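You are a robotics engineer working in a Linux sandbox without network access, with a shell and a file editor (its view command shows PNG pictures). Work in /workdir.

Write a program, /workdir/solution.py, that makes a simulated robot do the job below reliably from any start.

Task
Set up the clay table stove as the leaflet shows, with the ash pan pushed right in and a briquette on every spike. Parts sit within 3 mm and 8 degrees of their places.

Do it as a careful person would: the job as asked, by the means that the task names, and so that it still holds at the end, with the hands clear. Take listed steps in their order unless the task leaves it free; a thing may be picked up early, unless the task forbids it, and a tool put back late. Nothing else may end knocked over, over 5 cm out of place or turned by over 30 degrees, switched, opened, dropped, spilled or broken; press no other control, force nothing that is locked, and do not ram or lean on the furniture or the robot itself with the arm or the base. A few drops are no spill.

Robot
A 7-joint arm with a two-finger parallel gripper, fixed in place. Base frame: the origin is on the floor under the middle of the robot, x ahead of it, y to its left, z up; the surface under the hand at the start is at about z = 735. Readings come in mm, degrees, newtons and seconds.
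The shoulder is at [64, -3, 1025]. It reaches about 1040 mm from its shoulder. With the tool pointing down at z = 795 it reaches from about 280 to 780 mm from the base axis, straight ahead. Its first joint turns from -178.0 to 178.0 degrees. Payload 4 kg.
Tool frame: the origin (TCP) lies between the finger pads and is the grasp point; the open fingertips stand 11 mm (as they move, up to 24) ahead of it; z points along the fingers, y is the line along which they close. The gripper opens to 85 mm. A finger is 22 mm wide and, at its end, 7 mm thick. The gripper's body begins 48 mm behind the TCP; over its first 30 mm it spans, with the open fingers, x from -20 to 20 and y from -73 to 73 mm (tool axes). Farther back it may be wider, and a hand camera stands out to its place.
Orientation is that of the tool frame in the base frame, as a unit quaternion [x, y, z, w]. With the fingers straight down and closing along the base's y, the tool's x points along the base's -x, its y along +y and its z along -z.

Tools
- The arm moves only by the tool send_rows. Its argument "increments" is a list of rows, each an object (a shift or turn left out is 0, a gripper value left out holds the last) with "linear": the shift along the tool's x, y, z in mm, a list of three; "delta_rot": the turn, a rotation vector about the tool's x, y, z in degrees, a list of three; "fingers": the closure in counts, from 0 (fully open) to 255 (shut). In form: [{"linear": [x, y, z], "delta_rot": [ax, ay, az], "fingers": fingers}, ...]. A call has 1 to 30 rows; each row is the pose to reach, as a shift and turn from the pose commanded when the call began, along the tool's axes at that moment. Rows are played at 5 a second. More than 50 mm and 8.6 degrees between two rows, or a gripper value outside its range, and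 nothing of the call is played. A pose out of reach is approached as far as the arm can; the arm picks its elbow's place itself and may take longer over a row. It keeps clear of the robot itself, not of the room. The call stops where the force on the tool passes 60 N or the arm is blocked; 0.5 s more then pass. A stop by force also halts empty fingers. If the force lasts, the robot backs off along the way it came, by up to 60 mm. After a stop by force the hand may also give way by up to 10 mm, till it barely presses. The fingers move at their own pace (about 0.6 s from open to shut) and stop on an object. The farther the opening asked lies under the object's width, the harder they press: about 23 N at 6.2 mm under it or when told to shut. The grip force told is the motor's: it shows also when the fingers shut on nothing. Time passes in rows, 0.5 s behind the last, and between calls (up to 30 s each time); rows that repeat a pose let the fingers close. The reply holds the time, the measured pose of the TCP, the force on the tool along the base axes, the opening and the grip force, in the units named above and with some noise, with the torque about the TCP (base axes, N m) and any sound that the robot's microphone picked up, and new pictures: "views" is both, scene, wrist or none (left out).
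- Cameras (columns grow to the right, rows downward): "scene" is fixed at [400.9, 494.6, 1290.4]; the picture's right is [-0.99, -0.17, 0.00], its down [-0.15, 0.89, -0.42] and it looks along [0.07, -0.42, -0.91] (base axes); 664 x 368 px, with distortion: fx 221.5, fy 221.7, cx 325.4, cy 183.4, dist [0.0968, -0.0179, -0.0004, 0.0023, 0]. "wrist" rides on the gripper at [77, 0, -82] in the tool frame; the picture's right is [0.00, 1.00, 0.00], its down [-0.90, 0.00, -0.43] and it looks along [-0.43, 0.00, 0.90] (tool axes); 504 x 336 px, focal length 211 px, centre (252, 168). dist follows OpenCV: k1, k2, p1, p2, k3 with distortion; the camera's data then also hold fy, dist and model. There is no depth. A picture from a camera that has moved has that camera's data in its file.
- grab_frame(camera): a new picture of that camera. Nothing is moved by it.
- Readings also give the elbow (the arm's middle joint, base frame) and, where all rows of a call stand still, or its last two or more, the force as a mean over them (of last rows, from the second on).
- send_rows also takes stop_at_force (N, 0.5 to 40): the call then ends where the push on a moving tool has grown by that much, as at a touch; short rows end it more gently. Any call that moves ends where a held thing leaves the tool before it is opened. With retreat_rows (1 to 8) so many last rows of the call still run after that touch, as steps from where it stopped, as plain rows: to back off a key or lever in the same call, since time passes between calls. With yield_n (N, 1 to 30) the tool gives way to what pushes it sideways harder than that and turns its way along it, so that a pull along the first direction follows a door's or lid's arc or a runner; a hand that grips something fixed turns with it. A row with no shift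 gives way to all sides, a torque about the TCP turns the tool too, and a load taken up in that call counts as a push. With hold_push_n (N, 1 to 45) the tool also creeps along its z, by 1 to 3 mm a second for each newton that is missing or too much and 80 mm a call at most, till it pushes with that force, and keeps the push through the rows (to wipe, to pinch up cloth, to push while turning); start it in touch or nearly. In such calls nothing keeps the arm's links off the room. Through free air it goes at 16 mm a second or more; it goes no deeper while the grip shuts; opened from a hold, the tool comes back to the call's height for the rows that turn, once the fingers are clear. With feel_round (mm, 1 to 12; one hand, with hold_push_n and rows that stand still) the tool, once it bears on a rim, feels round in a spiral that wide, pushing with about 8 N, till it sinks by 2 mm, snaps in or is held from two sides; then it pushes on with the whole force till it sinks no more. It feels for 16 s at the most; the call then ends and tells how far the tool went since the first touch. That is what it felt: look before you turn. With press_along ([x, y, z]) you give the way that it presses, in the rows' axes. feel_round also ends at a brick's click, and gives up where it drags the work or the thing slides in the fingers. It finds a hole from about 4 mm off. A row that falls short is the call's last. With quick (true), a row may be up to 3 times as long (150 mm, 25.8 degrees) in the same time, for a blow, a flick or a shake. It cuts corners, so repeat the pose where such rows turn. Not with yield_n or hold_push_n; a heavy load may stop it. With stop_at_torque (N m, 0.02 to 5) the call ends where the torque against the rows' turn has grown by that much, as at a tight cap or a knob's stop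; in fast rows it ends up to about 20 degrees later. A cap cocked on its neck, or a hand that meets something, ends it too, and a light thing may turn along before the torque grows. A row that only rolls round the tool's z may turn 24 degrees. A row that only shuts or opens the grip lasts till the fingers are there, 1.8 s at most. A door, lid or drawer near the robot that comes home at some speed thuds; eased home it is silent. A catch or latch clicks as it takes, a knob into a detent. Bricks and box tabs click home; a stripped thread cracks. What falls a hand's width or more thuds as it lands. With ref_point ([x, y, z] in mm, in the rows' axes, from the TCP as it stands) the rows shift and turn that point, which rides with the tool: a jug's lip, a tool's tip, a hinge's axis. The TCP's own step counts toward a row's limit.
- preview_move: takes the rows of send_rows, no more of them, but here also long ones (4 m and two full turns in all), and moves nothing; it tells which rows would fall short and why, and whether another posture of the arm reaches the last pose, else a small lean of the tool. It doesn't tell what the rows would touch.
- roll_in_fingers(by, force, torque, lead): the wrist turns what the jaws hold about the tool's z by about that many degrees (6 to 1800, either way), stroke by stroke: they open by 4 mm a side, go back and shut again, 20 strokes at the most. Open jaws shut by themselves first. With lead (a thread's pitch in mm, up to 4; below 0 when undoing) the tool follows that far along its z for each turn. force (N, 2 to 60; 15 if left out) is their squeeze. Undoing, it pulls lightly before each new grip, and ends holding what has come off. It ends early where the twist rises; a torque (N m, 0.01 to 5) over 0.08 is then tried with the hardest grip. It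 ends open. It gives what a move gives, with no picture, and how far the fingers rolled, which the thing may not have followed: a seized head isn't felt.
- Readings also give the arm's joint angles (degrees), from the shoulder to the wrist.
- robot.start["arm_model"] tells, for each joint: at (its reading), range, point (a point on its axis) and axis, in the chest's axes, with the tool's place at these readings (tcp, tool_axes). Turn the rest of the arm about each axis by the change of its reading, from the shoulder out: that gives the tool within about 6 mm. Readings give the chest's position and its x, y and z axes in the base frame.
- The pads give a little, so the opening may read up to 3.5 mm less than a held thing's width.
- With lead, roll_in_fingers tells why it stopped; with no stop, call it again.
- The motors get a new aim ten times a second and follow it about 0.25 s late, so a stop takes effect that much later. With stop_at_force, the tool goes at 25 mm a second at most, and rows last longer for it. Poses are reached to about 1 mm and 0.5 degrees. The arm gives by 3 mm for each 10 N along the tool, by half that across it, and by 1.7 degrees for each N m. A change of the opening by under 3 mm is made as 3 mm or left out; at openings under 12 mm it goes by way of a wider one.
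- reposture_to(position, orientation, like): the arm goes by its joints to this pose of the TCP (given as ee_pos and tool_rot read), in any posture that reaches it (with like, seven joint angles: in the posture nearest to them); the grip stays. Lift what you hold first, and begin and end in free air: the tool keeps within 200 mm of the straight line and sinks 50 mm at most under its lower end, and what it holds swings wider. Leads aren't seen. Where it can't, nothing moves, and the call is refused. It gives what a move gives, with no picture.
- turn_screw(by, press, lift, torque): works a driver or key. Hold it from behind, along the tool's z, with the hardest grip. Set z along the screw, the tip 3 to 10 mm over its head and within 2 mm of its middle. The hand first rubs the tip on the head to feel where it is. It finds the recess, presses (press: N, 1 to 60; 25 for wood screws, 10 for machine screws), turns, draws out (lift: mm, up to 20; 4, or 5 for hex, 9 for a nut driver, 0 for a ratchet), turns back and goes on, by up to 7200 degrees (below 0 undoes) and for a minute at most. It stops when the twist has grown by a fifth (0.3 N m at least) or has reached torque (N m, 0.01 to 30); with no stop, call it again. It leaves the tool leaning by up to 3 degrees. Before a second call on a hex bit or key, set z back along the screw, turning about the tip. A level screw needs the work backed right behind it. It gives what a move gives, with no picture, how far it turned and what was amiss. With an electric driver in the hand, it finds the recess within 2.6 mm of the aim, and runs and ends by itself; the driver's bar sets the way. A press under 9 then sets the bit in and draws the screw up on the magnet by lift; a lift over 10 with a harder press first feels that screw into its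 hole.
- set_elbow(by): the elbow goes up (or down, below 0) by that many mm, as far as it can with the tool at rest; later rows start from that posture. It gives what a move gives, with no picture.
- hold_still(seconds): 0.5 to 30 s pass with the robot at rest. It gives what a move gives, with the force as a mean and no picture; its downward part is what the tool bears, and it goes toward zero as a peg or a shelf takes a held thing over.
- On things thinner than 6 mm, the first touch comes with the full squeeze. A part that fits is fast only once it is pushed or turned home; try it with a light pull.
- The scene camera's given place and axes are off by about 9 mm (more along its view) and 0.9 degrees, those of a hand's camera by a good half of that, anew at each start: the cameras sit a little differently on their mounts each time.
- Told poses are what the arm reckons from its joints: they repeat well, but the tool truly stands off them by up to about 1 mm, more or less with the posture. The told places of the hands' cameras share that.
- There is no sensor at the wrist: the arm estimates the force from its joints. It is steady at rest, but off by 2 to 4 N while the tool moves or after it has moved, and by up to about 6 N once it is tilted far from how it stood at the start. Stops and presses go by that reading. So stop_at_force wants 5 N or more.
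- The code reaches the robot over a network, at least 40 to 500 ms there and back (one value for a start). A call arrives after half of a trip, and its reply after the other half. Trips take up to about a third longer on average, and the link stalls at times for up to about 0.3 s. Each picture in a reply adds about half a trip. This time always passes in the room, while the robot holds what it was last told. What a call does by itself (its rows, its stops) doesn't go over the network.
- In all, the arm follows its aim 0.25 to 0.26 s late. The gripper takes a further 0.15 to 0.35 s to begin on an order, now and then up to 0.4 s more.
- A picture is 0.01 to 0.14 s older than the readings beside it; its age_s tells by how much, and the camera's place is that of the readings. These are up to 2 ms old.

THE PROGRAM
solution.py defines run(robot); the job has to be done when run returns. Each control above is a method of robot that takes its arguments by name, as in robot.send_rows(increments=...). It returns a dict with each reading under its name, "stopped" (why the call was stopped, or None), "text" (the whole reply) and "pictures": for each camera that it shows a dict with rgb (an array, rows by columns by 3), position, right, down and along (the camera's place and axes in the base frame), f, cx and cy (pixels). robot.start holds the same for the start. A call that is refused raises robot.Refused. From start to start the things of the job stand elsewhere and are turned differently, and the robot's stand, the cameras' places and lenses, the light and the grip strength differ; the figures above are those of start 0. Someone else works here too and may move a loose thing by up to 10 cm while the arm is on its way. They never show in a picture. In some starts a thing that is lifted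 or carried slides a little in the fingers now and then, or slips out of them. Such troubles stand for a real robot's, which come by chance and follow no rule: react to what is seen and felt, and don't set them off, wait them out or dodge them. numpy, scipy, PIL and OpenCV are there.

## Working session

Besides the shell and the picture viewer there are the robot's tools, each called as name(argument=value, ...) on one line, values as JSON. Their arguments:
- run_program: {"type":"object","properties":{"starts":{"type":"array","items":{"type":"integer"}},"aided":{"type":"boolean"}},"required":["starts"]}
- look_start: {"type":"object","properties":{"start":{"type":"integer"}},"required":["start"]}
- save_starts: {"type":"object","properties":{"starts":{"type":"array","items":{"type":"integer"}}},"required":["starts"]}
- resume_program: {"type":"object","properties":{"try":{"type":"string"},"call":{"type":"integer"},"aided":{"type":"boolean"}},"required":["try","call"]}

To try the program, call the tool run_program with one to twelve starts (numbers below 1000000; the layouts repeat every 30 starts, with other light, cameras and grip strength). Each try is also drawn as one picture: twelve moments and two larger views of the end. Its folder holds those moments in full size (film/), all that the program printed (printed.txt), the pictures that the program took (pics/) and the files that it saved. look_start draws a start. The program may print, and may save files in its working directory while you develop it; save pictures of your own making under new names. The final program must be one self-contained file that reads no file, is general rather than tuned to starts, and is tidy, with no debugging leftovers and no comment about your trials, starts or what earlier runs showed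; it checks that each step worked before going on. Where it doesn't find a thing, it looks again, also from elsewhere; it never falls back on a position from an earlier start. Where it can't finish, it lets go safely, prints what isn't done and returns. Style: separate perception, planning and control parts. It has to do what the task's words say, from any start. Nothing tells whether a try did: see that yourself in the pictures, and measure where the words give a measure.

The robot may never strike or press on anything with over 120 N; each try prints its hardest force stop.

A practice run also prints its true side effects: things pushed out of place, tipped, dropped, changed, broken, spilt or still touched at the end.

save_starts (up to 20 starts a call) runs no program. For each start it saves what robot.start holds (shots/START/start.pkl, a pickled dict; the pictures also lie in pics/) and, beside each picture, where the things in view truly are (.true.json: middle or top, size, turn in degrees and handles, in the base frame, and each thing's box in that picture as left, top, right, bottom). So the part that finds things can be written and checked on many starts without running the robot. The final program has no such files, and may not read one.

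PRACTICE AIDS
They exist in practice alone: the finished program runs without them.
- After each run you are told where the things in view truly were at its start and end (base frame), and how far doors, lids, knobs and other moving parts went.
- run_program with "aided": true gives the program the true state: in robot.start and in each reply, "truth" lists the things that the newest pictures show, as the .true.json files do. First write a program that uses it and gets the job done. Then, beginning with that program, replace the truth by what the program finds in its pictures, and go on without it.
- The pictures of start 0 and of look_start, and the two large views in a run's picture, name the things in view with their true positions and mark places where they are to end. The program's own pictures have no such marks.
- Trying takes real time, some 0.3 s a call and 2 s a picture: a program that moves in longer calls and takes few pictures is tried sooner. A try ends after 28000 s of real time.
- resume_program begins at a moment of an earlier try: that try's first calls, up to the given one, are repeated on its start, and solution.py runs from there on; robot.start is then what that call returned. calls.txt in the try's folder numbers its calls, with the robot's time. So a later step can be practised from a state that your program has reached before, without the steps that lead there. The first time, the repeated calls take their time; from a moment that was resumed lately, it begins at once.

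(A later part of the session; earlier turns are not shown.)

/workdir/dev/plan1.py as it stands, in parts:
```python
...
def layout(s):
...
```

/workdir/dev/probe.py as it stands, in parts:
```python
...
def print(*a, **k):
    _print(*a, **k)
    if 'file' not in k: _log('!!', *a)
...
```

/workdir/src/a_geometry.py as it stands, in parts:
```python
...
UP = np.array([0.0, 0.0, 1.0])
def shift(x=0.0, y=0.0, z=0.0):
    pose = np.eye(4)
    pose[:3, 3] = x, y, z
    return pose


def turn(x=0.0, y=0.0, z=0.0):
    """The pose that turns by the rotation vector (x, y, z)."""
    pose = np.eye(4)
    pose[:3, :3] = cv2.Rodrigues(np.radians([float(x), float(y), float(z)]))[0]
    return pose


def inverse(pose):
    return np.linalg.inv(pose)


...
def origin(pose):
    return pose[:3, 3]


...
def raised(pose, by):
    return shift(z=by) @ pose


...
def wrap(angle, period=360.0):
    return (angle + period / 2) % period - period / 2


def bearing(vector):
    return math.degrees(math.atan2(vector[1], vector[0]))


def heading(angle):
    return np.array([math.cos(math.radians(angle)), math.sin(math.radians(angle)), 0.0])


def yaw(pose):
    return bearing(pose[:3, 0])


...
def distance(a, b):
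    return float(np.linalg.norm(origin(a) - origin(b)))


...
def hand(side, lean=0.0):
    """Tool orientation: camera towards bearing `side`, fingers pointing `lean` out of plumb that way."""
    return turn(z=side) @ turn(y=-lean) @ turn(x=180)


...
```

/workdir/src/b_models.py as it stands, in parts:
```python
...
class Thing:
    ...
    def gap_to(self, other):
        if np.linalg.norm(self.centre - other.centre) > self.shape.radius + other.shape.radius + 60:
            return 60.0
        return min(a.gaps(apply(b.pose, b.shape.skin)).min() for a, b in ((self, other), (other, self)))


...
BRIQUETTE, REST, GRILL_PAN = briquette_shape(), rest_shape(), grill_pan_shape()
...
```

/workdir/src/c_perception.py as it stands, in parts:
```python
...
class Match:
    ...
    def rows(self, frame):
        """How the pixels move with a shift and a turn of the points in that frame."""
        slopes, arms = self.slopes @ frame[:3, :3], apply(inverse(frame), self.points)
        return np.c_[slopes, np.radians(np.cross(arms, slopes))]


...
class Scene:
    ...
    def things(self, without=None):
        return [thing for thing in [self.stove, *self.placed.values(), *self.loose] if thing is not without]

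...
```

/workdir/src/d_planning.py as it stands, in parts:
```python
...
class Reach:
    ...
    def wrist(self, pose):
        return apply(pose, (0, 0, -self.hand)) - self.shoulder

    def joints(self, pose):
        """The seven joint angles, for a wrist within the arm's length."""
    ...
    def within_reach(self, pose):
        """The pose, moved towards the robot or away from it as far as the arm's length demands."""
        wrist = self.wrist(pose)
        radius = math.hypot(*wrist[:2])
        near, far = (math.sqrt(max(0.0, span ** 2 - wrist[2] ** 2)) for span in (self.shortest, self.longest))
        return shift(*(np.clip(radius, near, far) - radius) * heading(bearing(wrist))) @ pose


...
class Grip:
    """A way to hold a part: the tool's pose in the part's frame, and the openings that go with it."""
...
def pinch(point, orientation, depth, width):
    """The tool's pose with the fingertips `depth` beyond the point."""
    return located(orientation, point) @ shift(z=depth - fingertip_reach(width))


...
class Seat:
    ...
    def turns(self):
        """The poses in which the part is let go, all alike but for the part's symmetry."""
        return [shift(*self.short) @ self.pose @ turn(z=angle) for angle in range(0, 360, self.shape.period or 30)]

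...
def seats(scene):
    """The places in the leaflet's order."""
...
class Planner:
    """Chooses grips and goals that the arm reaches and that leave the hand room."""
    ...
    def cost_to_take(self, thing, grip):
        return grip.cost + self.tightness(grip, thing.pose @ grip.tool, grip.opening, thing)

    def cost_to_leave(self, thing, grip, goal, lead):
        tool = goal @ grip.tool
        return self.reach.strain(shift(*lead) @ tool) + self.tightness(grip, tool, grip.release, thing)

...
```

run_program(starts=[100,101,102,103,104,105,106,107,108,109,110,111], aided=true)

```text
start 100: the program ran to its end; ended at 35 s after 14 calls; force stops 0; side effects: mk pan is still touched; picture: runs/034_start100/film.png
truly, at the start (base frame, mm): ash pan middle [490.0, 11.0, 760.0], turned 0.0 degrees; spiked grate middle [652.0, -41.0, 776.0], turned -60.0 degrees; short charcoal briquette middle [475.0, -196.0, 771.0], turned -90.0 degrees; short charcoal briquette middle [545.0, -196.0, 771.0], turned -79.0 degrees; short charcoal briquette middle [615.0, -196.0, 771.0], turned -68.0 degrees; short charcoal briquette middle [707.0, -229.0, 771.0], turned 62.0 degrees; short charcoal briquette middle [470.0, -126.0, 771.0], turned -46.0 degrees; short charcoal briquette middle [538.0, -131.0, 771.0], turned -35.0 degrees; pan rest middle [369.0, 414.0, 748.0], turned -58.0 degrees; pan rest middle [538.0, 368.0, 758.0], turned -48.0 degrees; pan rest middle [458.0, 272.0, 758.0], turned -90.0 degrees; domed grill pan middle [613.0, 547.0, 775.0], turned -177.0 degrees
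truly, at the end (base frame, mm): ash pan middle [490.0, 11.0, 760.0], turned 0.0 degrees; spiked grate middle [652.0, -41.0, 776.0], turned -60.0 degrees; short charcoal briquette middle [475.0, -196.0, 771.0], turned -90.0 degrees; short charcoal briquette middle [545.0, -196.0, 771.0], turned -79.0 degrees; short charcoal briquette middle [615.0, -196.0, 771.0], turned -68.0 degrees; short charcoal briquette middle [707.0, -229.0, 771.0], turned 62.0 degrees; short charcoal briquette middle [470.0, -126.0, 771.0], turned -46.0 degrees; short charcoal briquette middle [538.0, -131.0, 771.0], turned -35.0 degrees; pan rest middle [369.0, 414.0, 748.0], turned -58.0 degrees; pan rest middle [538.0, 368.0, 758.0], turned -48.0 degrees; pan rest middle [458.0, 272.0, 758.0], turned -90.0 degrees; domed grill pan middle [613.0, 548.0, 851.0], turned -176.0 degrees; clay table stove middle [622.0, 194.0, 801.0], turned -90.0 degrees; stove kit board middle [590.0, 194.0, 748.0], turned -90.0 degrees
free True F 32.0 [w6.1 t0] [w6.1 t2] [w6.1 t2]

start 101: the program ran to its end; ended at 31 s after 14 calls; force stops 0; side effects: mk pan is still touched; picture: runs/034_start101/film.png
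truly, at the start (base frame, mm): ash pan middle [540.0, 61.0, 760.0], turned 0.0 degrees; spiked grate middle [702.0, 9.0, 776.0], turned -60.0 degrees; short charcoal briquette middle [525.0, -146.0, 771.0], turned -90.0 degrees; short charcoal briquette middle [595.0, -146.0, 771.0], turned -79.0 degrees; short charcoal briquette middle [659.0, -155.0, 771.0], turned 29.0 degrees; short charcoal briquette middle [735.0, -146.0, 771.0], turned -57.0 degrees; short charcoal briquette middle [520.0, -76.0, 771.0], turned -46.0 degrees; short charcoal briquette middle [588.0, -81.0, 771.0], turned -35.0 degrees; pan rest middle [508.0, 434.0, 758.0], turned -90.0 degrees; pan rest middle [437.0, 464.0, 748.0], turned -59.0 degrees; pan rest middle [466.0, 58.0, 748.0], turned 1.0 degrees; domed grill pan middle [638.0, 549.0, 775.0], turned 0.0 degrees
truly, at the end (base frame, mm): ash pan middle [540.0, 61.0, 760.0], turned 0.0 degrees; spiked grate middle [702.0, 9.0, 776.0], turned -60.0 degrees; short charcoal briquette middle [525.0, -146.0, 771.0], turned -90.0 degrees; short charcoal briquette middle [595.0, -146.0, 771.0], turned -79.0 degrees; short charcoal briquette middle [659.0, -155.0, 771.0], turned 29.0 degrees; short charcoal briquette middle [735.0, -146.0, 771.0], turned -57.0 degrees; short charcoal briquette middle [520.0, -76.0, 771.0], turned -46.0 degrees; short charcoal briquette middle [588.0, -81.0, 771.0], turned -35.0 degrees; pan rest middle [508.0, 434.0, 758.0], turned -90.0 degrees; pan rest middle [437.0, 464.0, 748.0], turned -59.0 degrees; domed grill pan middle [638.0, 550.0, 852.0], turned 1.0 degrees; clay table stove middle [672.0, 244.0, 801.0], turned -90.0 degrees; stove kit board middle [640.0, 244.0, 748.0], turned -90.0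 degrees
free True F 36.3 [w5.9 t0] [w5.9 t2] [w5.9 t2]

start 102: the program ran to its end; ended at 31 s after 14 calls; force stops 0; side effects: mk pan is still touched; picture: runs/034_start102/film.png
truly, at the start (base frame, mm): ash pan middle [540.0, 11.0, 760.0], turned 0.0 degrees; spiked grate middle [702.0, -41.0, 776.0], turned -60.0 degrees; short charcoal briquette middle [495.0, -196.0, 771.0], turned -54.0 degrees; short charcoal briquette middle [595.0, -196.0, 771.0], turned -79.0 degrees; short charcoal briquette middle [665.0, -196.0, 771.0], turned -68.0 degrees; short charcoal briquette middle [770.0, -208.0, 771.0], turned -174.0 degrees; short charcoal briquette middle [520.0, -126.0, 771.0], turned -46.0 degrees; short charcoal briquette middle [588.0, -131.0, 771.0], turned -35.0 degrees; pan rest middle [508.0, 384.0, 758.0], turned -90.0 degrees; pan rest middle [534.0, 340.0, 758.0], turned 130.0 degrees; pan rest middle [508.0, 272.0, 758.0], turned -90.0 degrees; domed grill pan middle [638.0, 499.0, 775.0], turned 0.0 degrees
truly, at the end (base frame, mm): ash pan middle [540.0, 11.0, 760.0], turned 0.0 degrees; spiked grate middle [702.0, -41.0, 776.0], turned -60.0 degrees; short charcoal briquette middle [595.0, -196.0, 771.0], turned -79.0 degrees; short charcoal briquette middle [665.0, -196.0, 771.0], turned -68.0 degrees; short charcoal briquette middle [770.0, -208.0, 771.0], turned -174.0 degrees; short charcoal briquette middle [588.0, -131.0, 771.0], turned -35.0 degrees; pan rest middle [508.0, 384.0, 758.0], turned -90.0 degrees; pan rest middle [534.0, 340.0, 758.0], turned 130.0 degrees; pan rest middle [508.0, 272.0, 758.0], turned -90.0 degrees; domed grill pan middle [636.0, 497.0, 813.0], turned -2.0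 degrees; clay table stove middle [672.0, 194.0, 801.0], turned -90.0 degrees; stove kit board middle [640.0, 194.0, 748.0], turned -90.0 degrees
free True F 19.6 [w6.1 t0] [w8.0 t7] [w12.7 t20]

start 103: the program ran to its end; ended at 34 s after 14 calls; force stops 0; side effects: mk pan is still touched; picture: runs/034_start103/film.png
truly, at the start (base frame, mm): ash pan middle [490.0, 11.0, 760.0], turned 0.0 degrees; spiked grate middle [652.0, -41.0, 776.0], turned -60.0 degrees; short charcoal briquette middle [458.0, -162.0, 771.0], turned 5.0 degrees; short charcoal briquette middle [545.0, -196.0, 771.0], turned -79.0 degrees; short charcoal briquette middle [615.0, -196.0, 771.0], turned -68.0 degrees; short charcoal briquette middle [682.0, -211.0, 771.0], turned 32.0 degrees; short charcoal briquette middle [407.0, -93.0, 761.0], turned 90.0 degrees; short charcoal briquette middle [538.0, -131.0, 771.0], turned -35.0 degrees; pan rest middle [537.0, 340.0, 758.0], turned 29.0 degrees; pan rest middle [405.0, 431.0, 748.0], turned -12.0 degrees; pan rest middle [458.0, 272.0, 758.0], turned -90.0 degrees; domed grill pan middle [588.0, 499.0, 775.0], turned 0.0 degrees
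truly, at the end (base frame, mm): ash pan middle [490.0, 10.0, 760.0], turned 0.0 degrees; spiked grate middle [652.0, -41.0, 776.0], turned -60.0 degrees; short charcoal briquette middle [458.0, -162.0, 771.0], turned 5.0 degrees; short charcoal briquette middle [545.0, -196.0, 771.0], turned -79.0 degrees; short charcoal briquette middle [615.0, -196.0, 771.0], turned -68.0 degrees; short charcoal briquette middle [682.0, -211.0, 771.0], turned 32.0 degrees; short charcoal briquette middle [407.0, -93.0, 761.0], turned 90.0 degrees; short charcoal briquette middle [538.0, -131.0, 771.0], turned -35.0 degrees; pan rest middle [537.0, 340.0, 758.0], turned 29.0 degrees; pan rest middle [405.0, 431.0, 748.0], turned -12.0 degrees; pan rest middle [458.0, 272.0, 758.0], turned -90.0 degrees; domed grill pan middle [617.0, 485.0, 851.0], turned 0.0 degrees; clay table stove middle [622.0, 194.0, 801.0], turned -90.0 degrees; stove kit board middle [590.0, 194.0, 748.0], turned -90.0 degrees
free True F 26.1 [w6.0 t0] [w6.0 t2] [w6.0 t2]

start 104: the program ran to its end; ended at 28 s after 12 calls; force stops 0; side effects: none; picture: runs/034_start104/film.png
truly, at the start (base frame, mm): ash pan middle [490.0, 11.0, 760.0], turned 0.0 degrees; spiked grate middle [652.0, -41.0, 776.0], turned -60.0 degrees; short charcoal briquette middle [475.0, -196.0, 771.0], turned -90.0 degrees; short charcoal briquette middle [545.0, -196.0, 771.0], turned -79.0 degrees; short charcoal briquette middle [615.0, -196.0, 771.0], turned -68.0 degrees; short charcoal briquette middle [685.0, -196.0, 771.0], turned -57.0 degrees; short charcoal briquette middle [470.0, -126.0, 771.0], turned -46.0 degrees; short charcoal briquette middle [538.0, -131.0, 771.0], turned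 -35.0 degrees; pan rest middle [478.0, 359.0, 758.0], turned 127.0 degrees; pan rest middle [458.0, 272.0, 758.0], turned -90.0 degrees; domed grill pan middle [584.0, 545.0, 775.0], turned -94.0 degrees
truly, at the end (base frame, mm): ash pan middle [490.0, 11.0, 760.0], turned 0.0 degrees; spiked grate middle [652.0, -41.0, 776.0], turned -60.0 degrees; short charcoal briquette middle [475.0, -196.0, 771.0], turned -90.0 degrees; short charcoal briquette middle [545.0, -196.0, 771.0], turned -79.0 degrees; short charcoal briquette middle [615.0, -196.0, 771.0], turned -68.0 degrees; short charcoal briquette middle [685.0, -196.0, 771.0], turned -57.0 degrees; short charcoal briquette middle [470.0, -126.0, 771.0], turned -46.0 degrees; short charcoal briquette middle [538.0, -131.0, 771.0], turned -35.0 degrees; pan rest middle [371.0, 431.0, 748.0], turned -120.0 degrees; pan rest middle [478.0, 359.0, 758.0], turned 127.0 degrees; pan rest middle [458.0, 272.0, 758.0], turned -90.0 degrees; domed grill pan middle [589.0, 548.0, 775.0], turned -94.0 degrees; stove kit board middle [590.0, 194.0, 748.0], turned -90.0 degrees; clay table stove middle [622.0, 194.0, 801.0], turned -90.0 degrees
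free True F 39.0 [w5.9 t0] a move was stopped (stopped in row 6: the held thing left th

start 105: the program ran to its end; ended at 33 s after 15 calls; force stops 0; side effects: mk pan is still touched; picture: runs/034_start105/film.png
truly, at the start (base frame, mm): ash pan middle [490.0, 161.0, 760.0], turned 0.0 degrees; spiked grate middle [652.0, 109.0, 776.0], turned -60.0 degrees; short charcoal briquette middle [442.0, -38.0, 771.0], turned 92.0 degrees; short charcoal briquette middle [545.0, -46.0, 771.0], turned -79.0 degrees; short charcoal briquette middle [615.0, -46.0, 771.0], turned -68.0 degrees; short charcoal briquette middle [685.0, -46.0, 771.0], turned -57.0 degrees; short charcoal briquette middle [384.0, 86.0, 761.0], turned -48.0 degrees; short charcoal briquette middle [538.0, 19.0, 771.0], turned -35.0 degrees; pan rest middle [385.0, 581.0, 748.0], turned 3.0 degrees; pan rest middle [493.0, 486.0, 758.0], turned -16.0 degrees; pan rest middle [458.0, 422.0, 758.0], turned -90.0 degrees; domed grill pan middle [588.0, 649.0, 775.0], turned 0.0 degrees
truly, at the end (base frame, mm): ash pan middle [490.0, 161.0, 760.0], turned 0.0 degrees; spiked grate middle [652.0, 109.0, 776.0], turned -60.0 degrees; short charcoal briquette middle [545.0, -46.0, 771.0], turned -79.0 degrees; short charcoal briquette middle [615.0, -46.0, 771.0], turned -68.0 degrees; short charcoal briquette middle [685.0, -46.0, 771.0], turned -57.0 degrees; short charcoal briquette middle [538.0, 19.0, 771.0], turned -35.0 degrees; pan rest middle [385.0, 581.0, 748.0], turned 3.0 degrees; pan rest middle [493.0, 486.0, 758.0], turned -16.0 degrees; pan rest middle [458.0, 422.0, 758.0], turned -90.0 degrees; domed grill pan middle [589.0, 649.0, 852.0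], turned 0.0 degrees; clay table stove middle [622.0, 344.0, 801.0], turned -90.0 degrees; stove kit board middle [590.0, 344.0, 748.0], turned -90.0 degrees
free True F 40.6 [w6.0 t0] [w6.0 t2] [w6.0 t2]

start 106: the program ran to its end; ended at 35 s after 14 calls; force stops 0; side effects: mk pan is still touched; picture: runs/034_start106/film.png
truly, at the start (base frame, mm): ash pan middle [490.0, 161.0, 760.0], turned 0.0 degrees; spiked grate middle [652.0, 109.0, 776.0], turned -60.0 degrees; short charcoal briquette middle [455.0, -42.0, 771.0], turned -32.0 degrees; short charcoal briquette middle [545.0, -46.0, 771.0], turned -79.0 degrees; short charcoal briquette middle [615.0, -46.0, 771.0], turned -68.0 degrees; short charcoal briquette middle [685.0, -46.0, 771.0], turned -57.0 degrees; short charcoal briquette middle [470.0, 24.0, 771.0], turned -46.0 degrees; short charcoal briquette middle [538.0, 19.0, 771.0], turned -35.0 degrees; pan rest middle [381.0, 579.0, 748.0], turned 128.0 degrees; pan rest middle [434.0, 482.0, 758.0], turned -144.0 degrees; pan rest middle [372.0, 196.0, 748.0], turned 76.0 degrees; domed grill pan middle [588.0, 649.0, 775.0], turned 0.0 degrees; clay table stove middle [622.0, 344.0, 801.0], turned -90.0 degrees; stove kit board middle [590.0, 344.0, 748.0], turned -90.0 degrees
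truly, at the end (base frame, mm): ash pan middle [490.0, 160.0, 760.0], turned 0.0 degrees; spiked grate middle [652.0, 109.0, 776.0], turned -60.0 degrees; short charcoal briquette middle [455.0, -42.0, 771.0], turned -32.0 degrees; short charcoal briquette middle [545.0, -46.0, 771.0], turned -79.0 degrees; short charcoal briquette middle [615.0, -46.0, 771.0], turned -68.0 degrees; short charcoal briquette middle [685.0, -46.0, 771.0], turned -57.0 degrees; short charcoal briquette middle [470.0, 24.0, 771.0], turned -46.0 degrees; short charcoal briquette middle [538.0, 19.0, 771.0], turned -35.0 degrees; pan rest middle [381.0, 579.0, 748.0], turned 128.0 degrees; pan rest middle [434.0, 482.0, 758.0], turned -144.0 degrees; pan rest middle [372.0, 196.0, 748.0], turned 76.0 degrees; domed grill pan middle [588.0, 649.0, 852.0], turned 0.0 degrees; clay table stove middle [622.0, 344.0, 801.0], turned -90.0 degrees; stove kit board middle [590.0, 344.0, 748.0], turned -90.0 degrees
free True F 36.1 [w6.0 t0] [w6.0 t2] [w6.0 t2]

start 107: the program ran to its end; ended at 32 s after 15 calls; force stops 0; side effects: mk pan is still touched; picture: runs/034_start107/film.png
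truly, at the start (base frame, mm): ash pan middle [490.0, -39.0, 760.0], turned 0.0 degrees; spiked grate middle [652.0, -91.0, 776.0], turned -60.0 degrees; short charcoal briquette middle [453.0, -235.0, 771.0], turned -81.0 degrees; short charcoal briquette middle [545.0, -246.0, 771.0], turned -79.0 degrees; short charcoal briquette middle [615.0, -246.0, 771.0], turned -68.0 degrees; short charcoal briquette middle [717.0, -260.0, 771.0], turned -131.0 degrees; short charcoal briquette middle [406.0, -122.0, 761.0], turned -172.0 degrees; short charcoal briquette middle [538.0, -181.0, 771.0], turned -35.0 degrees; pan rest middle [432.0, 285.0, 758.0], turned -57.0 degrees; pan rest middle [516.0, 292.0, 758.0], turned -16.0 degrees; pan rest middle [458.0, 222.0, 758.0], turned -90.0 degrees; domed grill pan middle [588.0, 449.0, 775.0], turned 0.0 degrees
truly, at the end (base frame, mm): ash pan middle [490.0, -39.0, 760.0], turned 0.0 degrees; spiked grate middle [652.0, -91.0, 776.0], turned -60.0 degrees; short charcoal briquette middle [453.0, -235.0, 771.0], turned -81.0 degrees; short charcoal briquette middle [545.0, -246.0, 771.0], turned -79.0 degrees; short charcoal briquette middle [615.0, -246.0, 771.0], turned -68.0 degrees; short charcoal briquette middle [717.0, -260.0, 771.0], turned -132.0 degrees; short charcoal briquette middle [406.0, -122.0, 761.0], turned -172.0 degrees; short charcoal briquette middle [538.0, -181.0, 771.0], turned -35.0 degrees; pan rest middle [432.0, 285.0, 758.0], turned -57.0 degrees; pan rest middle [516.0, 292.0, 758.0], turned -16.0 degrees; pan rest middle [458.0, 222.0, 758.0], turned -90.0 degrees; domed grill pan middle [588.0, 450.0, 851.0], turned 0.0 degrees; clay table stove middle [622.0, 144.0, 801.0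], turned -90.0 degrees; stove kit board middle [590.0, 144.0, 748.0], turned -90.0 degrees
free True F 23.2 [w6.0 t0] [w6.0 t2] [w6.0 t2]

start 108: the program ran to its end; ended at 38 s after 14 calls; force stops 0; side effects: mk pan is still touched; picture: runs/034_start108/film.png
truly, at the start (base frame, mm): ash pan middle [490.0, 11.0, 760.0], turned 0.0 degrees; spiked grate middle [652.0, -41.0, 776.0], turned -60.0 degrees; short charcoal briquette middle [471.0, -156.0, 771.0], turned 104.0 degrees; short charcoal briquette middle [545.0, -196.0, 771.0], turned -79.0 degrees; short charcoal briquette middle [615.0, -196.0, 771.0], turned -68.0 degrees; short charcoal briquette middle [685.0, -196.0, 771.0], turned -57.0 degrees; short charcoal briquette middle [393.0, -43.0, 761.0], turned 18.0 degrees; short charcoal briquette middle [538.0, -131.0, 771.0], turned -35.0 degrees; pan rest middle [515.0, 334.0, 758.0], turned 174.0 degrees; pan rest middle [434.0, 345.0, 758.0], turned 89.0 degrees; pan rest middle [458.0, 272.0, 758.0], turned -90.0 degrees; domed grill pan middle [618.0, 504.0, 775.0], turned -175.0 degrees; clay table stove middle [622.0, 194.0, 801.0], turned -90.0 degrees
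truly, at the end (base frame, mm): ash pan middle [490.0, 10.0, 760.0], turned 0.0 degrees; spiked grate middle [652.0, -41.0, 776.0], turned -60.0 degrees; short charcoal briquette middle [471.0, -156.0, 771.0], turned 104.0 degrees; short charcoal briquette middle [545.0, -196.0, 771.0], turned -79.0 degrees; short charcoal briquette middle [615.0, -196.0, 771.0], turned -68.0 degrees; short charcoal briquette middle [685.0, -196.0, 771.0], turned -57.0 degrees; short charcoal briquette middle [393.0, -43.0, 761.0], turned 18.0 degrees; short charcoal briquette middle [538.0, -131.0, 771.0], turned -35.0 degrees; pan rest middle [515.0, 334.0, 758.0], turned 174.0 degrees; pan rest middle [434.0, 345.0, 758.0], turned 89.0 degrees; pan rest middle [458.0, 272.0, 758.0], turned -90.0 degrees; domed grill pan middle [619.0, 504.0, 853.0], turned -176.0 degrees; clay table stove middle [622.0, 194.0, 801.0], turned -90.0 degrees; stove kit board middle [590.0, 194.0, 748.0], turned -90.0 degrees
free True F 36.3 [w6.1 t0] [w6.1 t1] [w6.1 t1]

start 109: the program ran to its end; ended at 30 s after 12 calls; force stops 0; side effects: mk pan is still touched; picture: runs/034_start109/film.png
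truly, at the start (base frame, mm): ash pan middle [590.0, 11.0, 760.0], turned 0.0 degrees; spiked grate middle [752.0, -41.0, 776.0], turned -60.0 degrees; short charcoal briquette middle [587.0, -200.0, 771.0], turned -172.0 degrees; short charcoal briquette middle [645.0, -196.0, 771.0], turned -79.0 degrees; short charcoal briquette middle [715.0, -196.0, 771.0], turned -68.0 degrees; short charcoal briquette middle [802.0, -229.0, 771.0], turned 97.0 degrees; short charcoal briquette middle [570.0, -126.0, 771.0], turned -46.0 degrees; short charcoal briquette middle [638.0, -131.0, 771.0], turned -35.0 degrees; pan rest middle [558.0, 384.0, 758.0], turned -90.0 degrees; pan rest middle [484.0, 435.0, 748.0], turned -97.0 degrees; pan rest middle [558.0, 272.0, 758.0], turned -90.0 degrees; domed grill pan middle [688.0, 499.0, 775.0], turned 0.0 degrees
truly, at the end (base frame, mm): ash pan middle [590.0, 11.0, 760.0], turned 0.0 degrees; spiked grate middle [752.0, -41.0, 776.0], turned -60.0 degrees; short charcoal briquette middle [587.0, -200.0, 771.0], turned -172.0 degrees; short charcoal briquette middle [645.0, -196.0, 771.0], turned -79.0 degrees; short charcoal briquette middle [715.0, -196.0, 771.0], turned -68.0 degrees; short charcoal briquette middle [570.0, -126.0, 771.0], turned -46.0 degrees; short charcoal briquette middle [638.0, -131.0, 771.0], turned -35.0 degrees; pan rest middle [558.0, 384.0, 758.0], turned -90.0 degrees; pan rest middle [484.0, 435.0, 748.0], turned -97.0 degrees; pan rest middle [558.0, 272.0, 758.0], turned -90.0 degrees; domed grill pan middle [689.0, 500.0, 852.0], turned 0.0 degrees; clay table stove middle [722.0, 194.0, 801.0], turned -90.0 degrees; stove kit board middle [690.0, 194.0, 748.0], turned -90.0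 degrees
free True F 42.0 [w6.0 t0] [w6.0 t2] [w6.0 t1]

start 110: the program ran to its end; ended at 33 s after 15 calls; force stops 0; side effects: mk pan is still touched; picture: runs/034_start110/film.png
truly, at the start (base frame, mm): ash pan middle [540.0, 161.0, 760.0], turned 0.0 degrees; spiked grate middle [702.0, 109.0, 776.0], turned -60.0 degrees; short charcoal briquette middle [504.0, -56.0, 771.0], turned -152.0 degrees; short charcoal briquette middle [595.0, -46.0, 771.0], turned -79.0 degrees; short charcoal briquette middle [665.0, -46.0, 771.0], turned -68.0 degrees; short charcoal briquette middle [768.0, -65.0, 771.0], turned 43.0 degrees; short charcoal briquette middle [520.0, 24.0, 771.0], turned -46.0 degrees; short charcoal briquette middle [588.0, 19.0, 771.0], turned -35.0 degrees; pan rest middle [448.0, 588.0, 748.0], turned -124.0 degrees; pan rest middle [508.0, 478.0, 758.0], turned -90.0 degrees; pan rest middle [508.0, 422.0, 758.0], turned -90.0 degrees; domed grill pan middle [638.0, 649.0, 775.0], turned 0.0 degrees
truly, at the end (base frame, mm): ash pan middle [540.0, 160.0, 760.0], turned 0.0 degrees; short charcoal briquette middle [504.0, -56.0, 771.0], turned -152.0 degrees; short charcoal briquette middle [520.0, 24.0, 771.0], turned -46.0 degrees; short charcoal briquette middle [588.0, 19.0, 771.0], turned -35.0 degrees; pan rest middle [448.0, 588.0, 748.0], turned -124.0 degrees; pan rest middle [508.0, 478.0, 758.0], turned -90.0 degrees; pan rest middle [508.0, 422.0, 758.0], turned -90.0 degrees; domed grill pan middle [637.0, 650.0, 851.0], turned 0.0 degrees; clay table stove middle [672.0, 344.0, 801.0], turned -90.0 degrees; stove kit board middle [640.0, 344.0, 748.0], turned -90.0 degrees
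free True F 23.0 [w5.9 t0] [w5.9 t2] [w5.9 t2]

start 111: the program ran to its end; ended at 29 s after 14 calls; force stops 0; side effects: mk pan is still touched; picture: runs/034_start111/film.png
truly, at the start (base frame, mm): ash pan middle [540.0, 61.0, 760.0], turned 0.0 degrees; spiked grate middle [702.0, 9.0, 776.0], turned -60.0 degrees; short charcoal briquette middle [511.0, -155.0, 771.0], turned 176.0 degrees; short charcoal briquette middle [595.0, -146.0, 771.0], turned -79.0 degrees; short charcoal briquette middle [665.0, -146.0, 771.0], turned -68.0 degrees; short charcoal briquette middle [735.0, -146.0, 771.0], turned -57.0 degrees; short charcoal briquette middle [520.0, -76.0, 771.0], turned -46.0 degrees; short charcoal briquette middle [588.0, -81.0, 771.0], turned -35.0 degrees; pan rest middle [466.0, 506.0, 748.0], turned -85.0 degrees; pan rest middle [412.0, 463.0, 748.0], turned -176.0 degrees; pan rest middle [508.0, 322.0, 758.0], turned -90.0 degrees; domed grill pan middle [638.0, 549.0, 775.0], turned 0.0 degrees; clay table stove middle [672.0, 244.0, 801.0], turned -90.0 degrees; stove kit board middle [640.0, 244.0, 748.0], turned -90.0 degrees
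truly, at the end (base frame, mm): ash pan middle [540.0, 60.0, 760.0], turned 0.0 degrees; spiked grate middle [702.0, 9.0, 776.0], turned -60.0 degrees; short charcoal briquette middle [588.0, -81.0, 771.0], turned -35.0 degrees; pan rest middle [466.0, 506.0, 748.0], turned -85.0 degrees; pan rest middle [412.0, 463.0, 748.0], turned -176.0 degrees; pan rest middle [508.0, 322.0, 758.0], turned -90.0 degrees; domed grill pan middle [639.0, 549.0, 851.0], turned 0.0 degrees; stove kit board middle [640.0, 244.0, 748.0], turned -90.0 degrees
free True F 29.6 [w6.1 t0] [w6.1 t2] [w6.1 t2]
```

```bash
cd /workdir; cat dev/py dev/ed.py dev/plan1.py dev/pan1.py; cat dev/fault.py; sed -n 1,60p dev/lib.py
```

```text
#!/bin/sh
cd /workdir/dev; PYTHONPATH=.:$PYTHONPATH exec python "$@"
def edit(p,pairs):
    s=open(p).read()
    for a,b in pairs:
        assert s.count(a)==1,(p,a,s.count(a))
        s=s.replace(a,b)
    open(p,'w').write(s)
def between(p,a,b):
    s=open(p).read();i=s.index(a);return s[i:s.index(b,i)]
A,B,C,D,E=['/workdir/src/'+n for n in ('a_geometry.py','b_models.py','c_perception.py','d_planning.py','e_control.py')]
from lib import *
import json
exec(open('/workdir/src/d_planning.py').read())
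def layout(s):
    d=pickle.load(open(f'/workdir/shots/{s}/start.pkl','rb'));T={}
    for f in glob.glob(f'/workdir/shots/{s}/pics/*.true.json'):
        j=json.load(open(f)); j=j if isinstance(j,list) else j.get('things',j)
        for t in j: T[(t['name'],tuple(t['centre']))]=t
    th=[t for t in from_truth(T.values()) if t.shape is not STOVE]
    g=[t for t in th if t.shape is GRATE][0].centre
    sc=Scene(Thing(STOVE,shift(g[0]-30,g[1]+235,745)));sc.loose=th
    for t in th:
        if t.t['tilt']>60: t.pose=shift(*t.centre[:2])@resting(t.shape,turn(z=80)@ON_ITS_SIDE,735)
        elif t.t['tilt']>2 and t.shape is ASH_PAN: t.pose=shift(*t.centre)@turn(y=-4)@shift(*-t.centre)@t.pose
    return sc,Reach(d)
def desc(tool,R): 
    return f"{R.joints(tool)[6]:.0f}"
if __name__=='__main__':
  for s in (range(30) if len(sys.argv)<2 else map(int,sys.argv[1:])):
    sc,R=layout(s);P=Planner(sc,R);t0=time.time();o=[]
    for seat in seats(sc):
        for k in range(8):
            bl=P.in_the_way(seat)
            c=[t for t in bl or sc.loose if t.shape is seat.shape]
            if len(bl)>min(1,len(c)): c=[t for t in bl if t not in c] or bl;p=None
            elif not c: o.append('none');p=None;break
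            else: p=P.fill(seat,c)
            if p: break
            p=P.way_out(c);o.append(f'[aside {seat.name} {p and (p.thing.shape.name,round(p.cost,1),p.goal[:3,3].round(),round(yaw(p.goal)),round(tilt(p.goal)))}]')
            if not p: break
            t=standing(Thing(p.thing.shape,p.goal))
            p.thing.pose=shift(*t.centre[:2])@resting(t.shape,turn(z=yaw(t.pose)),745) if tilt(t.pose)<25 else t.pose
        if not p: o.append('FAIL '+seat.name);continue
        o.append(f'{p.cost:.1f}');sc.loose.remove(p.thing);sc.placed[seat.name]=Thing(seat.shape,seat.pose)
    print(s,origin(sc.stove.pose)[:2],' '.join(o),f'{time.time()-t0:.0f}s',flush=True)
from lib import *
import re
def cases(pat='02[1-9]*'):
    for d in sorted(glob.glob('/workdir/runs/'+pat)):
        log=open(d+'/log.txt').read()
        ids=[int(i) for i in re.findall(r'in hand v(\d+) grill',log)]
        if ids:
            V=runviews(d.split('/')[-1])
            for i in ids[:8]:
                t=[t for t in V[i].truth if t['name']=='domed grill pan']
                if t: yield d[-11:],i,V[i],t[0]
if __name__=='__main__':
    C=list(cases());pickle.dump([(d,i,dict(rgb=v.image,f=v.focal,cx=v.middle[0]+.5,cy=v.middle[1]+.5),v.hand.pose,v.opening,v.camera.mount,t,[x for x in v.truth if x['name']=='clay table stove']) for d,i,v,t in C],open('/workdir/dev/pan_cases.pkl','wb'))
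    for d,i,v,t in C: print(d,i,v.opening,apply(inverse(v.hand.pose),t['centre']),t['tilt'],t['yaw'])
    print(C[0][3])
    sel=[c for c in C if (c[0],c[1]) in [(c[0],min(x[1] for x in C if x[0]==c[0]))]]
    grid([raw(c[2],1.2,.8) for c in sel if c[0] in('024_start47','021_start37','024_start46','021_start32')],2)

# ---- injected drops (practice only) ----
_DROPS = {'ash pan': 1, 'grate': 1, 'briquette': 1, 'pan rest': 3, 'grill pan': 1}
_take = Job.take
def _take_and_drop(j, thing, grip):
    _take(j, thing, grip)
    if _DROPS.get(thing.shape.name, 0) > 0 and tilt(thing.pose) < 10:
        _DROPS[thing.shape.name] -= 1
        arm = j.arm; poses = arm._line(arm.aim, j.overhead(arm.aim), 45)
        steps = [inverse(arm.aim) @ p for p in poses + [poses[-1]] * 4]
        k = int(np.random.default_rng(int(thing.centre[0] * 100)).integers(0, len(poses)))
        rows = [{'linear': origin(s).tolist(), 'delta_rot': rotation_vector(s).tolist(), 'fingers': 255 if i < k else int(np.interp(grip.width + 12, arm.OPENINGS, arm.COUNTS))} for i, s in enumerate(steps)]
        arm.reading = arm.robot.send_rows(increments=rows); arm.aim = arm.pose
        arm.set_opening(0); _log('DROPPED', thing.shape.name, k, len(poses))
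        raise Setback('injected drop')
Job.take = _take_and_drop
import pickle,glob,time,sys
exec(open('/workdir/src/a_geometry.py').read()+open('/workdir/src/b_models.py').read()+open('/workdir/src/c_perception.py').read())
np.set_printoptions(precision=2,suppress=True,linewidth=200)
def toolpose(r):
    p=shift(*r['ee_pos']);p[:3,:3]=Rotation.from_quat(r['tool_rot']).as_matrix();return p
def load(s):
    sh=pickle.load(open(f'/workdir/runs/015_start{s}/shots.pkl','rb'))
    cam=Camera(sh[0]['pic'],toolpose(sh[0]['reading']))
    for x in sh: x['view']=View(x['pic'],toolpose(x['reading']),x['reading']['opening'],cam)
    truth={}
    for x in sh:
        for t in x['truth']: truth[(t['name'],tuple(t['centre']))]=t
    return sh,cam,list(truth.values())
def draw(view,things,k=2,gamma=.8,hand=False):
    im=cv2.resize((255*(view.image/255)**gamma).astype(np.uint8),None,fx=k,fy=k,interpolation=cv2.INTER_CUBIC)[...,::-1].copy()
    P=lambda u:tuple(np.round(((u+.5)*k-.5)*16).astype(int))
    for t in things:
        m=view.match(t,[o for o in things if o is not t],1.5)
        if m is None: continue
        for u,o,d in zip(view.project(m.points),m.offsets,m.distinct):
            v=d*np.exp(-(o/.8)**2)
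            cv2.circle(im,P(u),18,(0,int(255*v),int(255*(1-v))),-1,cv2.LINE_AA,4)
    if hand:
        for s in view.hand.shape.solids:
            h=cv2.convexHull(((view.project(apply(view.hand.pose,s)).clip(-4000,4000)+.5)*k).astype(np.int32));cv2.polylines(im,[h],True,(255,255,0),1)
    return im
def grid(ims,cols,out='/workdir/pics/v.png'):
    ims=list(ims)
    while len(ims)%cols: ims.append(ims[0]*0)
    cv2.imwrite(out,np.vstack([np.hstack(ims[i:i+cols]) for i in range(0,len(ims),cols)]))
CAL0=None
def single(f,cal=True):
    d=pickle.load(open(f'/workdir/runs/{f}.pkl','rb'));tool=toolpose(d['state'])
    cam=Camera(d['pictures']['wrist'],tool)
    if cal:
        m=shift(77,0,-82);m[:3,:3]=Rotation.from_matrix(np.array([[0,1,0],[-.9026,0,-.4305],[-.4305,0,.9026]]).T).as_matrix()
        cam.mount=m@shift(4.34,.97,-4.63)@turn(.04,.52,-.16)
    return View(d['pictures']['wrist'],tool,d['state']['opening'],cam),d.get('truth') or pickle.load(open('/workdir/runs/007_start0/ash_pre.pkl','rb'))['truth']
SH={'ash pan':(ASH_PAN,90),'spiked grate':(GRATE,90),'short charcoal briquette':(BRIQUETTE,30),'pan rest':(REST,0),'domed grill pan':(GRILL_PAN,0),'clay table stove':(STOVE,90)}
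def from_truth(truth):
    out=[]
    for t in truth:
        if t['name'] in SH:
            S,o=SH[t['name']];p=shift(*t['centre'])@turn(z=t['yaw']+o)@shift(*-S.centre)
            if S is STOVE: p=shift(*t['centre'][:2],745)
            out.append(Thing(S,p));out[-1].t=t
    return out
def support(t,v,o): return rated(t,v,o).support
class _Cam: pass
def runviews(name):
    V=pickle.load(open(f'/workdir/runs/{name}/views.pkl','rb'));cam=_Cam();cam.mount=V[-1]['mount'];out=[]
    for x in V:
        v=View(x['image'],x['tool'],x['opening'],cam);v.truth=x['truth'];v.call=x['call'];v.opening=x['opening'];out.append(v)
    return out
def raw(view,k=2,gamma=.6):
    return cv2.resize((255*(view.image/255)**gamma).astype(np.uint8),None,fx=k,fy=k,interpolation=cv2.INTER_CUBIC)[...,::-1].copy()
import json
def picviews(run):
    fs=sorted(glob.glob(f'/workdir/runs/{run}/pics/*_wrist.json'));P=[]
    for f in fs:
```

```bash
cd /workdir; rm -rf old/src_v3; cp -r src old/src_v3; cat > dev/tip1.py <<'E'
from plan1 import *
def pulled(R, pose):
    pose = R.within_reach(pose); n = 0
    while R.joints(pose)[5] > 114 and n < 200:
        pose = shift(*-2 * heading(bearing(R.wrist(pose)))) @ pose; n += 1
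    return pose
def tipped(pose, angle, by):
    h = pose @ turn(z=angle) @ shift(x=-110)
    return h @ turn(y=-by) @ inverse(h) @ pose
for s in range(30):
    sc, R = layout(s); pan = [t for t in sc.loose if t.shape is GRILL_PAN][0]; sc.loose = [pan]
    S = list(seats(sc))
    for seat in S[:-1]: sc.placed[seat.name] = Thing(seat.shape, seat.pose)
    P = Planner(sc, R); rows = []
    for angle, way in itertools.product([a for a in np.arange(0, 360, 22.5) if a % 180], (1, -1)):
        g = Grip(pinch(116 * heading(angle) + [0, 0, 4], turn(z=angle) @ turn(y=15) @ hand(90 * way), 0, 4), 4, 17, 17, along_fingers=True)
        c = P.cost_to_take(pan, g)
        if c == math.inf: continue
        t = tipped(pan.pose, angle, 38) @ g.tool; q = pulled(R, t); pull = distance(t, q)
        gap = min(Thing(GRILL_PAN, pulled(R, raised(tipped(pan.pose, angle, a) @ g.tool, u)) @ inverse(g.tool)).gap_to(o) for a, u in ((20, 0), (30, 0), (38, 0), (38, 40), (38, 80)) for o in sc.things(pan))
        for goal in S[-1].turns():
            d = P.cost_to_leave(pan, g, goal, 8 * UP)
            if d == math.inf: continue
            m = max([0] + [a for a in range(0, 41, 2) if distance(t := raised(tipped(goal, angle, a) @ g.tool, 6), pulled(R, t)) < 5])
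            rows.append((c + d + (38 - min(m, 38)) / 3, f'(a{wrap(angle + yaw(pan.pose)):.0f}>{wrap(angle + yaw(goal)):.0f} c{c:.0f}+{d:.0f} pull {pull:.0f} gap {gap:.0f} land {m} j{np.array(R.joints(q))[4:].round()})'))
    rows.sort(); print(s, origin(sc.stove.pose)[:2], len(rows), *[r[1] for r in rows[:2]])
E
dev/py tip1.py
```

```text
0 [672. 294.] 5 (a-112>-112 c0+0 pull 234 gap 37 land 28 j[  7. 114. -71.]) (a-135>-135 c1+0 pull 239 gap 29 land 28 j[ -2. 114. -94.])
1 [722. 294.] 2 (a-112>158 c2+0 pull 222 gap 19 land 20 j[  9. 114. 114.]) (a-135>135 c1+0 pull 231 gap 6 land 14 j[  1. 114.  91.])
2 [722. 244.] 7 (a-128>-135 c0+0 pull 234 gap 17 land 24 j[  4. 114. -79.]) (a-106>-112 c1+0 pull 219 gap 25 land 24 j[ 13. 113. -56.])
3 [722. 194.] 7 (a-106>-135 c0+0 pull 215 gap 52 land 26 j[ 12. 114. -57.]) (a-151>-180 c0+0 pull 229 gap 32 land 26 j[ -5. 113.  77.])
4 [672. 194.] 4 (a-158>112 c0+0 pull 122 gap 18 land 40 j[ -7. 114.  72.]) (a-135>135 c1+0 pull 127 gap 26 land 34 j[  2. 114.  94.])
5 [672. 144.] 4 (a-158>112 c0+0 pull 94 gap 30 land 40 j[ -6. 113.  75.]) (a-135>135 c1+0 pull 95 gap 36 land 36 j[  3. 114.  97.])
6 [672. 244.] 4 (a-158>112 c0+1 pull 155 gap 8 land 40 j[ -8. 113.  69.]) (a-135>135 c1+0 pull 161 gap 15 land 32 j[  1. 114.  91.])
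7 [622. 194.] 7 (a-72>-68 c0+0 pull 112 gap 60 land 40 j[ 20. 108. -31.]) (a-118>-112 c0+0 pull 148 gap 60 land 38 j[  6. 113. -76.])
8 [672. 294.] 2 (a-135>135 c1+0 pull 196 gap 4 land 28 j[ -0. 114.  89.]) (a-112>158 c2+0 pull 190 gap 14 land 28 j[  8. 113. 112.])
9 [622. 144.] 5 (a-158>112 c0+0 pull 52 gap 39 land 40 j[ -7. 114.  72.]) (a-135>135 c1+0 pull 56 gap 36 land 40 j[  2. 114.  95.])
10 [622. 194.] 5 (a-154>112 c0+0 pull 136 gap 37 land 40 j[ -7. 114.  71.]) (a-132>135 c1+0 pull 141 gap 38 land 40 j[  1. 114.  93.])
11 [672. 244.] 4 (a-158>112 c0+1 pull 155 gap 8 land 40 j[ -8. 113.  69.]) (a-135>135 c1+0 pull 161 gap 15 land 32 j[  1. 114.  91.])
12 [672. 194.] 4 (a-158>112 c0+0 pull 122 gap 18 land 40 j[ -7. 114.  71.]) (a-135>135 c1+0 pull 127 gap 26 land 34 j[  2. 114.  94.])
13 [622. 194.] 4 (a-158>112 c0+0 pull 84 gap 25 land 40 j[ -8. 113.  69.]) (a-135>135 c1+0 pull 90 gap 26 land 40 j[  1. 114.  92.])
14 [622. 194.] 8 (a-72>-68 c0+0 pull 79 gap 60 land 40 j[ 20. 107. -28.]) (a-116>-112 c0+0 pull 115 gap 43 land 38 j[  7. 114. -72.])
15 [622. 344.] 3 (a-135>135 c0+0 pull 200 gap -8 land 34 j[ -2. 114.  84.]) (a-158>-68 c3+0 pull 189 gap -9 land 36 j[ -11.  113. -119.])
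16 [622. 344.] 3 (a-135>135 c0+0 pull 200 gap -8 land 34 j[ -2. 114.  84.]) (a-158>-68 c3+0 pull 189 gap -9 land 36 j[ -11.  113. -119.])
17 [622. 144.] 5 (a-158>112 c0+0 pull 52 gap 39 land 40 j[ -7. 114.  72.]) (a-135>135 c1+0 pull 57 gap 36 land 40 j[  2. 114.  95.])
18 [622. 194.] 4 (a-152>112 c0+0 pull 113 gap 18 land 40 j[ -6. 113.  75.]) (a-130>135 c1+0 pull 115 gap 21 land 40 j[  3. 114.  98.])
19 [722. 194.] 2 (a-135>135 c1+0 pull 165 gap 28 land 26 j[  3. 114.  97.]) (a-112>158 c3+0 pull 154 gap 30 land 26 j[ 11. 113. 119.])
20 [672. 344.] 2 (a-112>158 c2+0 pull 227 gap 3 land 24 j[  8. 114. 110.]) (a-135>135 c1+0 pull 233 gap -8 land 18 j[ -1. 114.  87.])
21 [672. 244.] 4 (a-158>112 c0+1 pull 155 gap 8 land 40 j[ -8. 113.  69.]) (a-135>135 c1+0 pull 161 gap 15 land 32 j[  1. 114.  91.])
22 [672. 294.] 2 (a-127>135 c1+0 pull 245 gap 25 land 28 j[  2. 114.  95.]) (a-104>158 c3+0 pull 234 gap 29 land 28 j[ 11. 113. 118.])
23 [622. 194.] 4 (a-158>112 c0+0 pull 84 gap 25 land 40 j[ -8. 113.  69.]) (a-135>135 c1+0 pull 90 gap 26 land 40 j[  1. 114.  92.])
24 [622. 244.] 4 (a-158>112 c0+0 pull 116 gap 11 land 40 j[ -9. 114.  66.]) (a-135>135 c1+0 pull 125 gap 18 land 40 j[ -0. 114.  89.])
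25 [722. 244.] 2 (a-135>135 c1+0 pull 198 gap 16 land 20 j[  2. 114.  94.]) (a-112>158 c3+0 pull 187 gap 24 land 24 j[ 10. 114. 117.])
26 [672. 144.] 7 (a-118>-112 c0+0 pull 134 gap 58 land 36 j[  8. 113. -68.]) (a175>-180 c0+0 pull 113 gap 35 land 32 j[-17. 112.  43.])
27 [672. 244.] 4 (a-158>112 c0+1 pull 155 gap 8 land 40 j[ -8. 113.  69.]) (a-135>135 c1+0 pull 161 gap 15 land 32 j[  1. 114.  91.])
28 [622. 144.] 5 (a-158>112 c0+0 pull 52 gap 39 land 40 j[ -7. 114.  72.]) (a-135>135 c1+0 pull 56 gap 36 land 40 j[  2. 114.  95.])
29 [722.  94.] 3 (a-158>112 c0+0 pull 107 gap 33 land 30 j[ -4. 114.  80.]) (a-135>135 c2+0 pull 106 gap 43 land 30 j[  5. 113. 103.])
```

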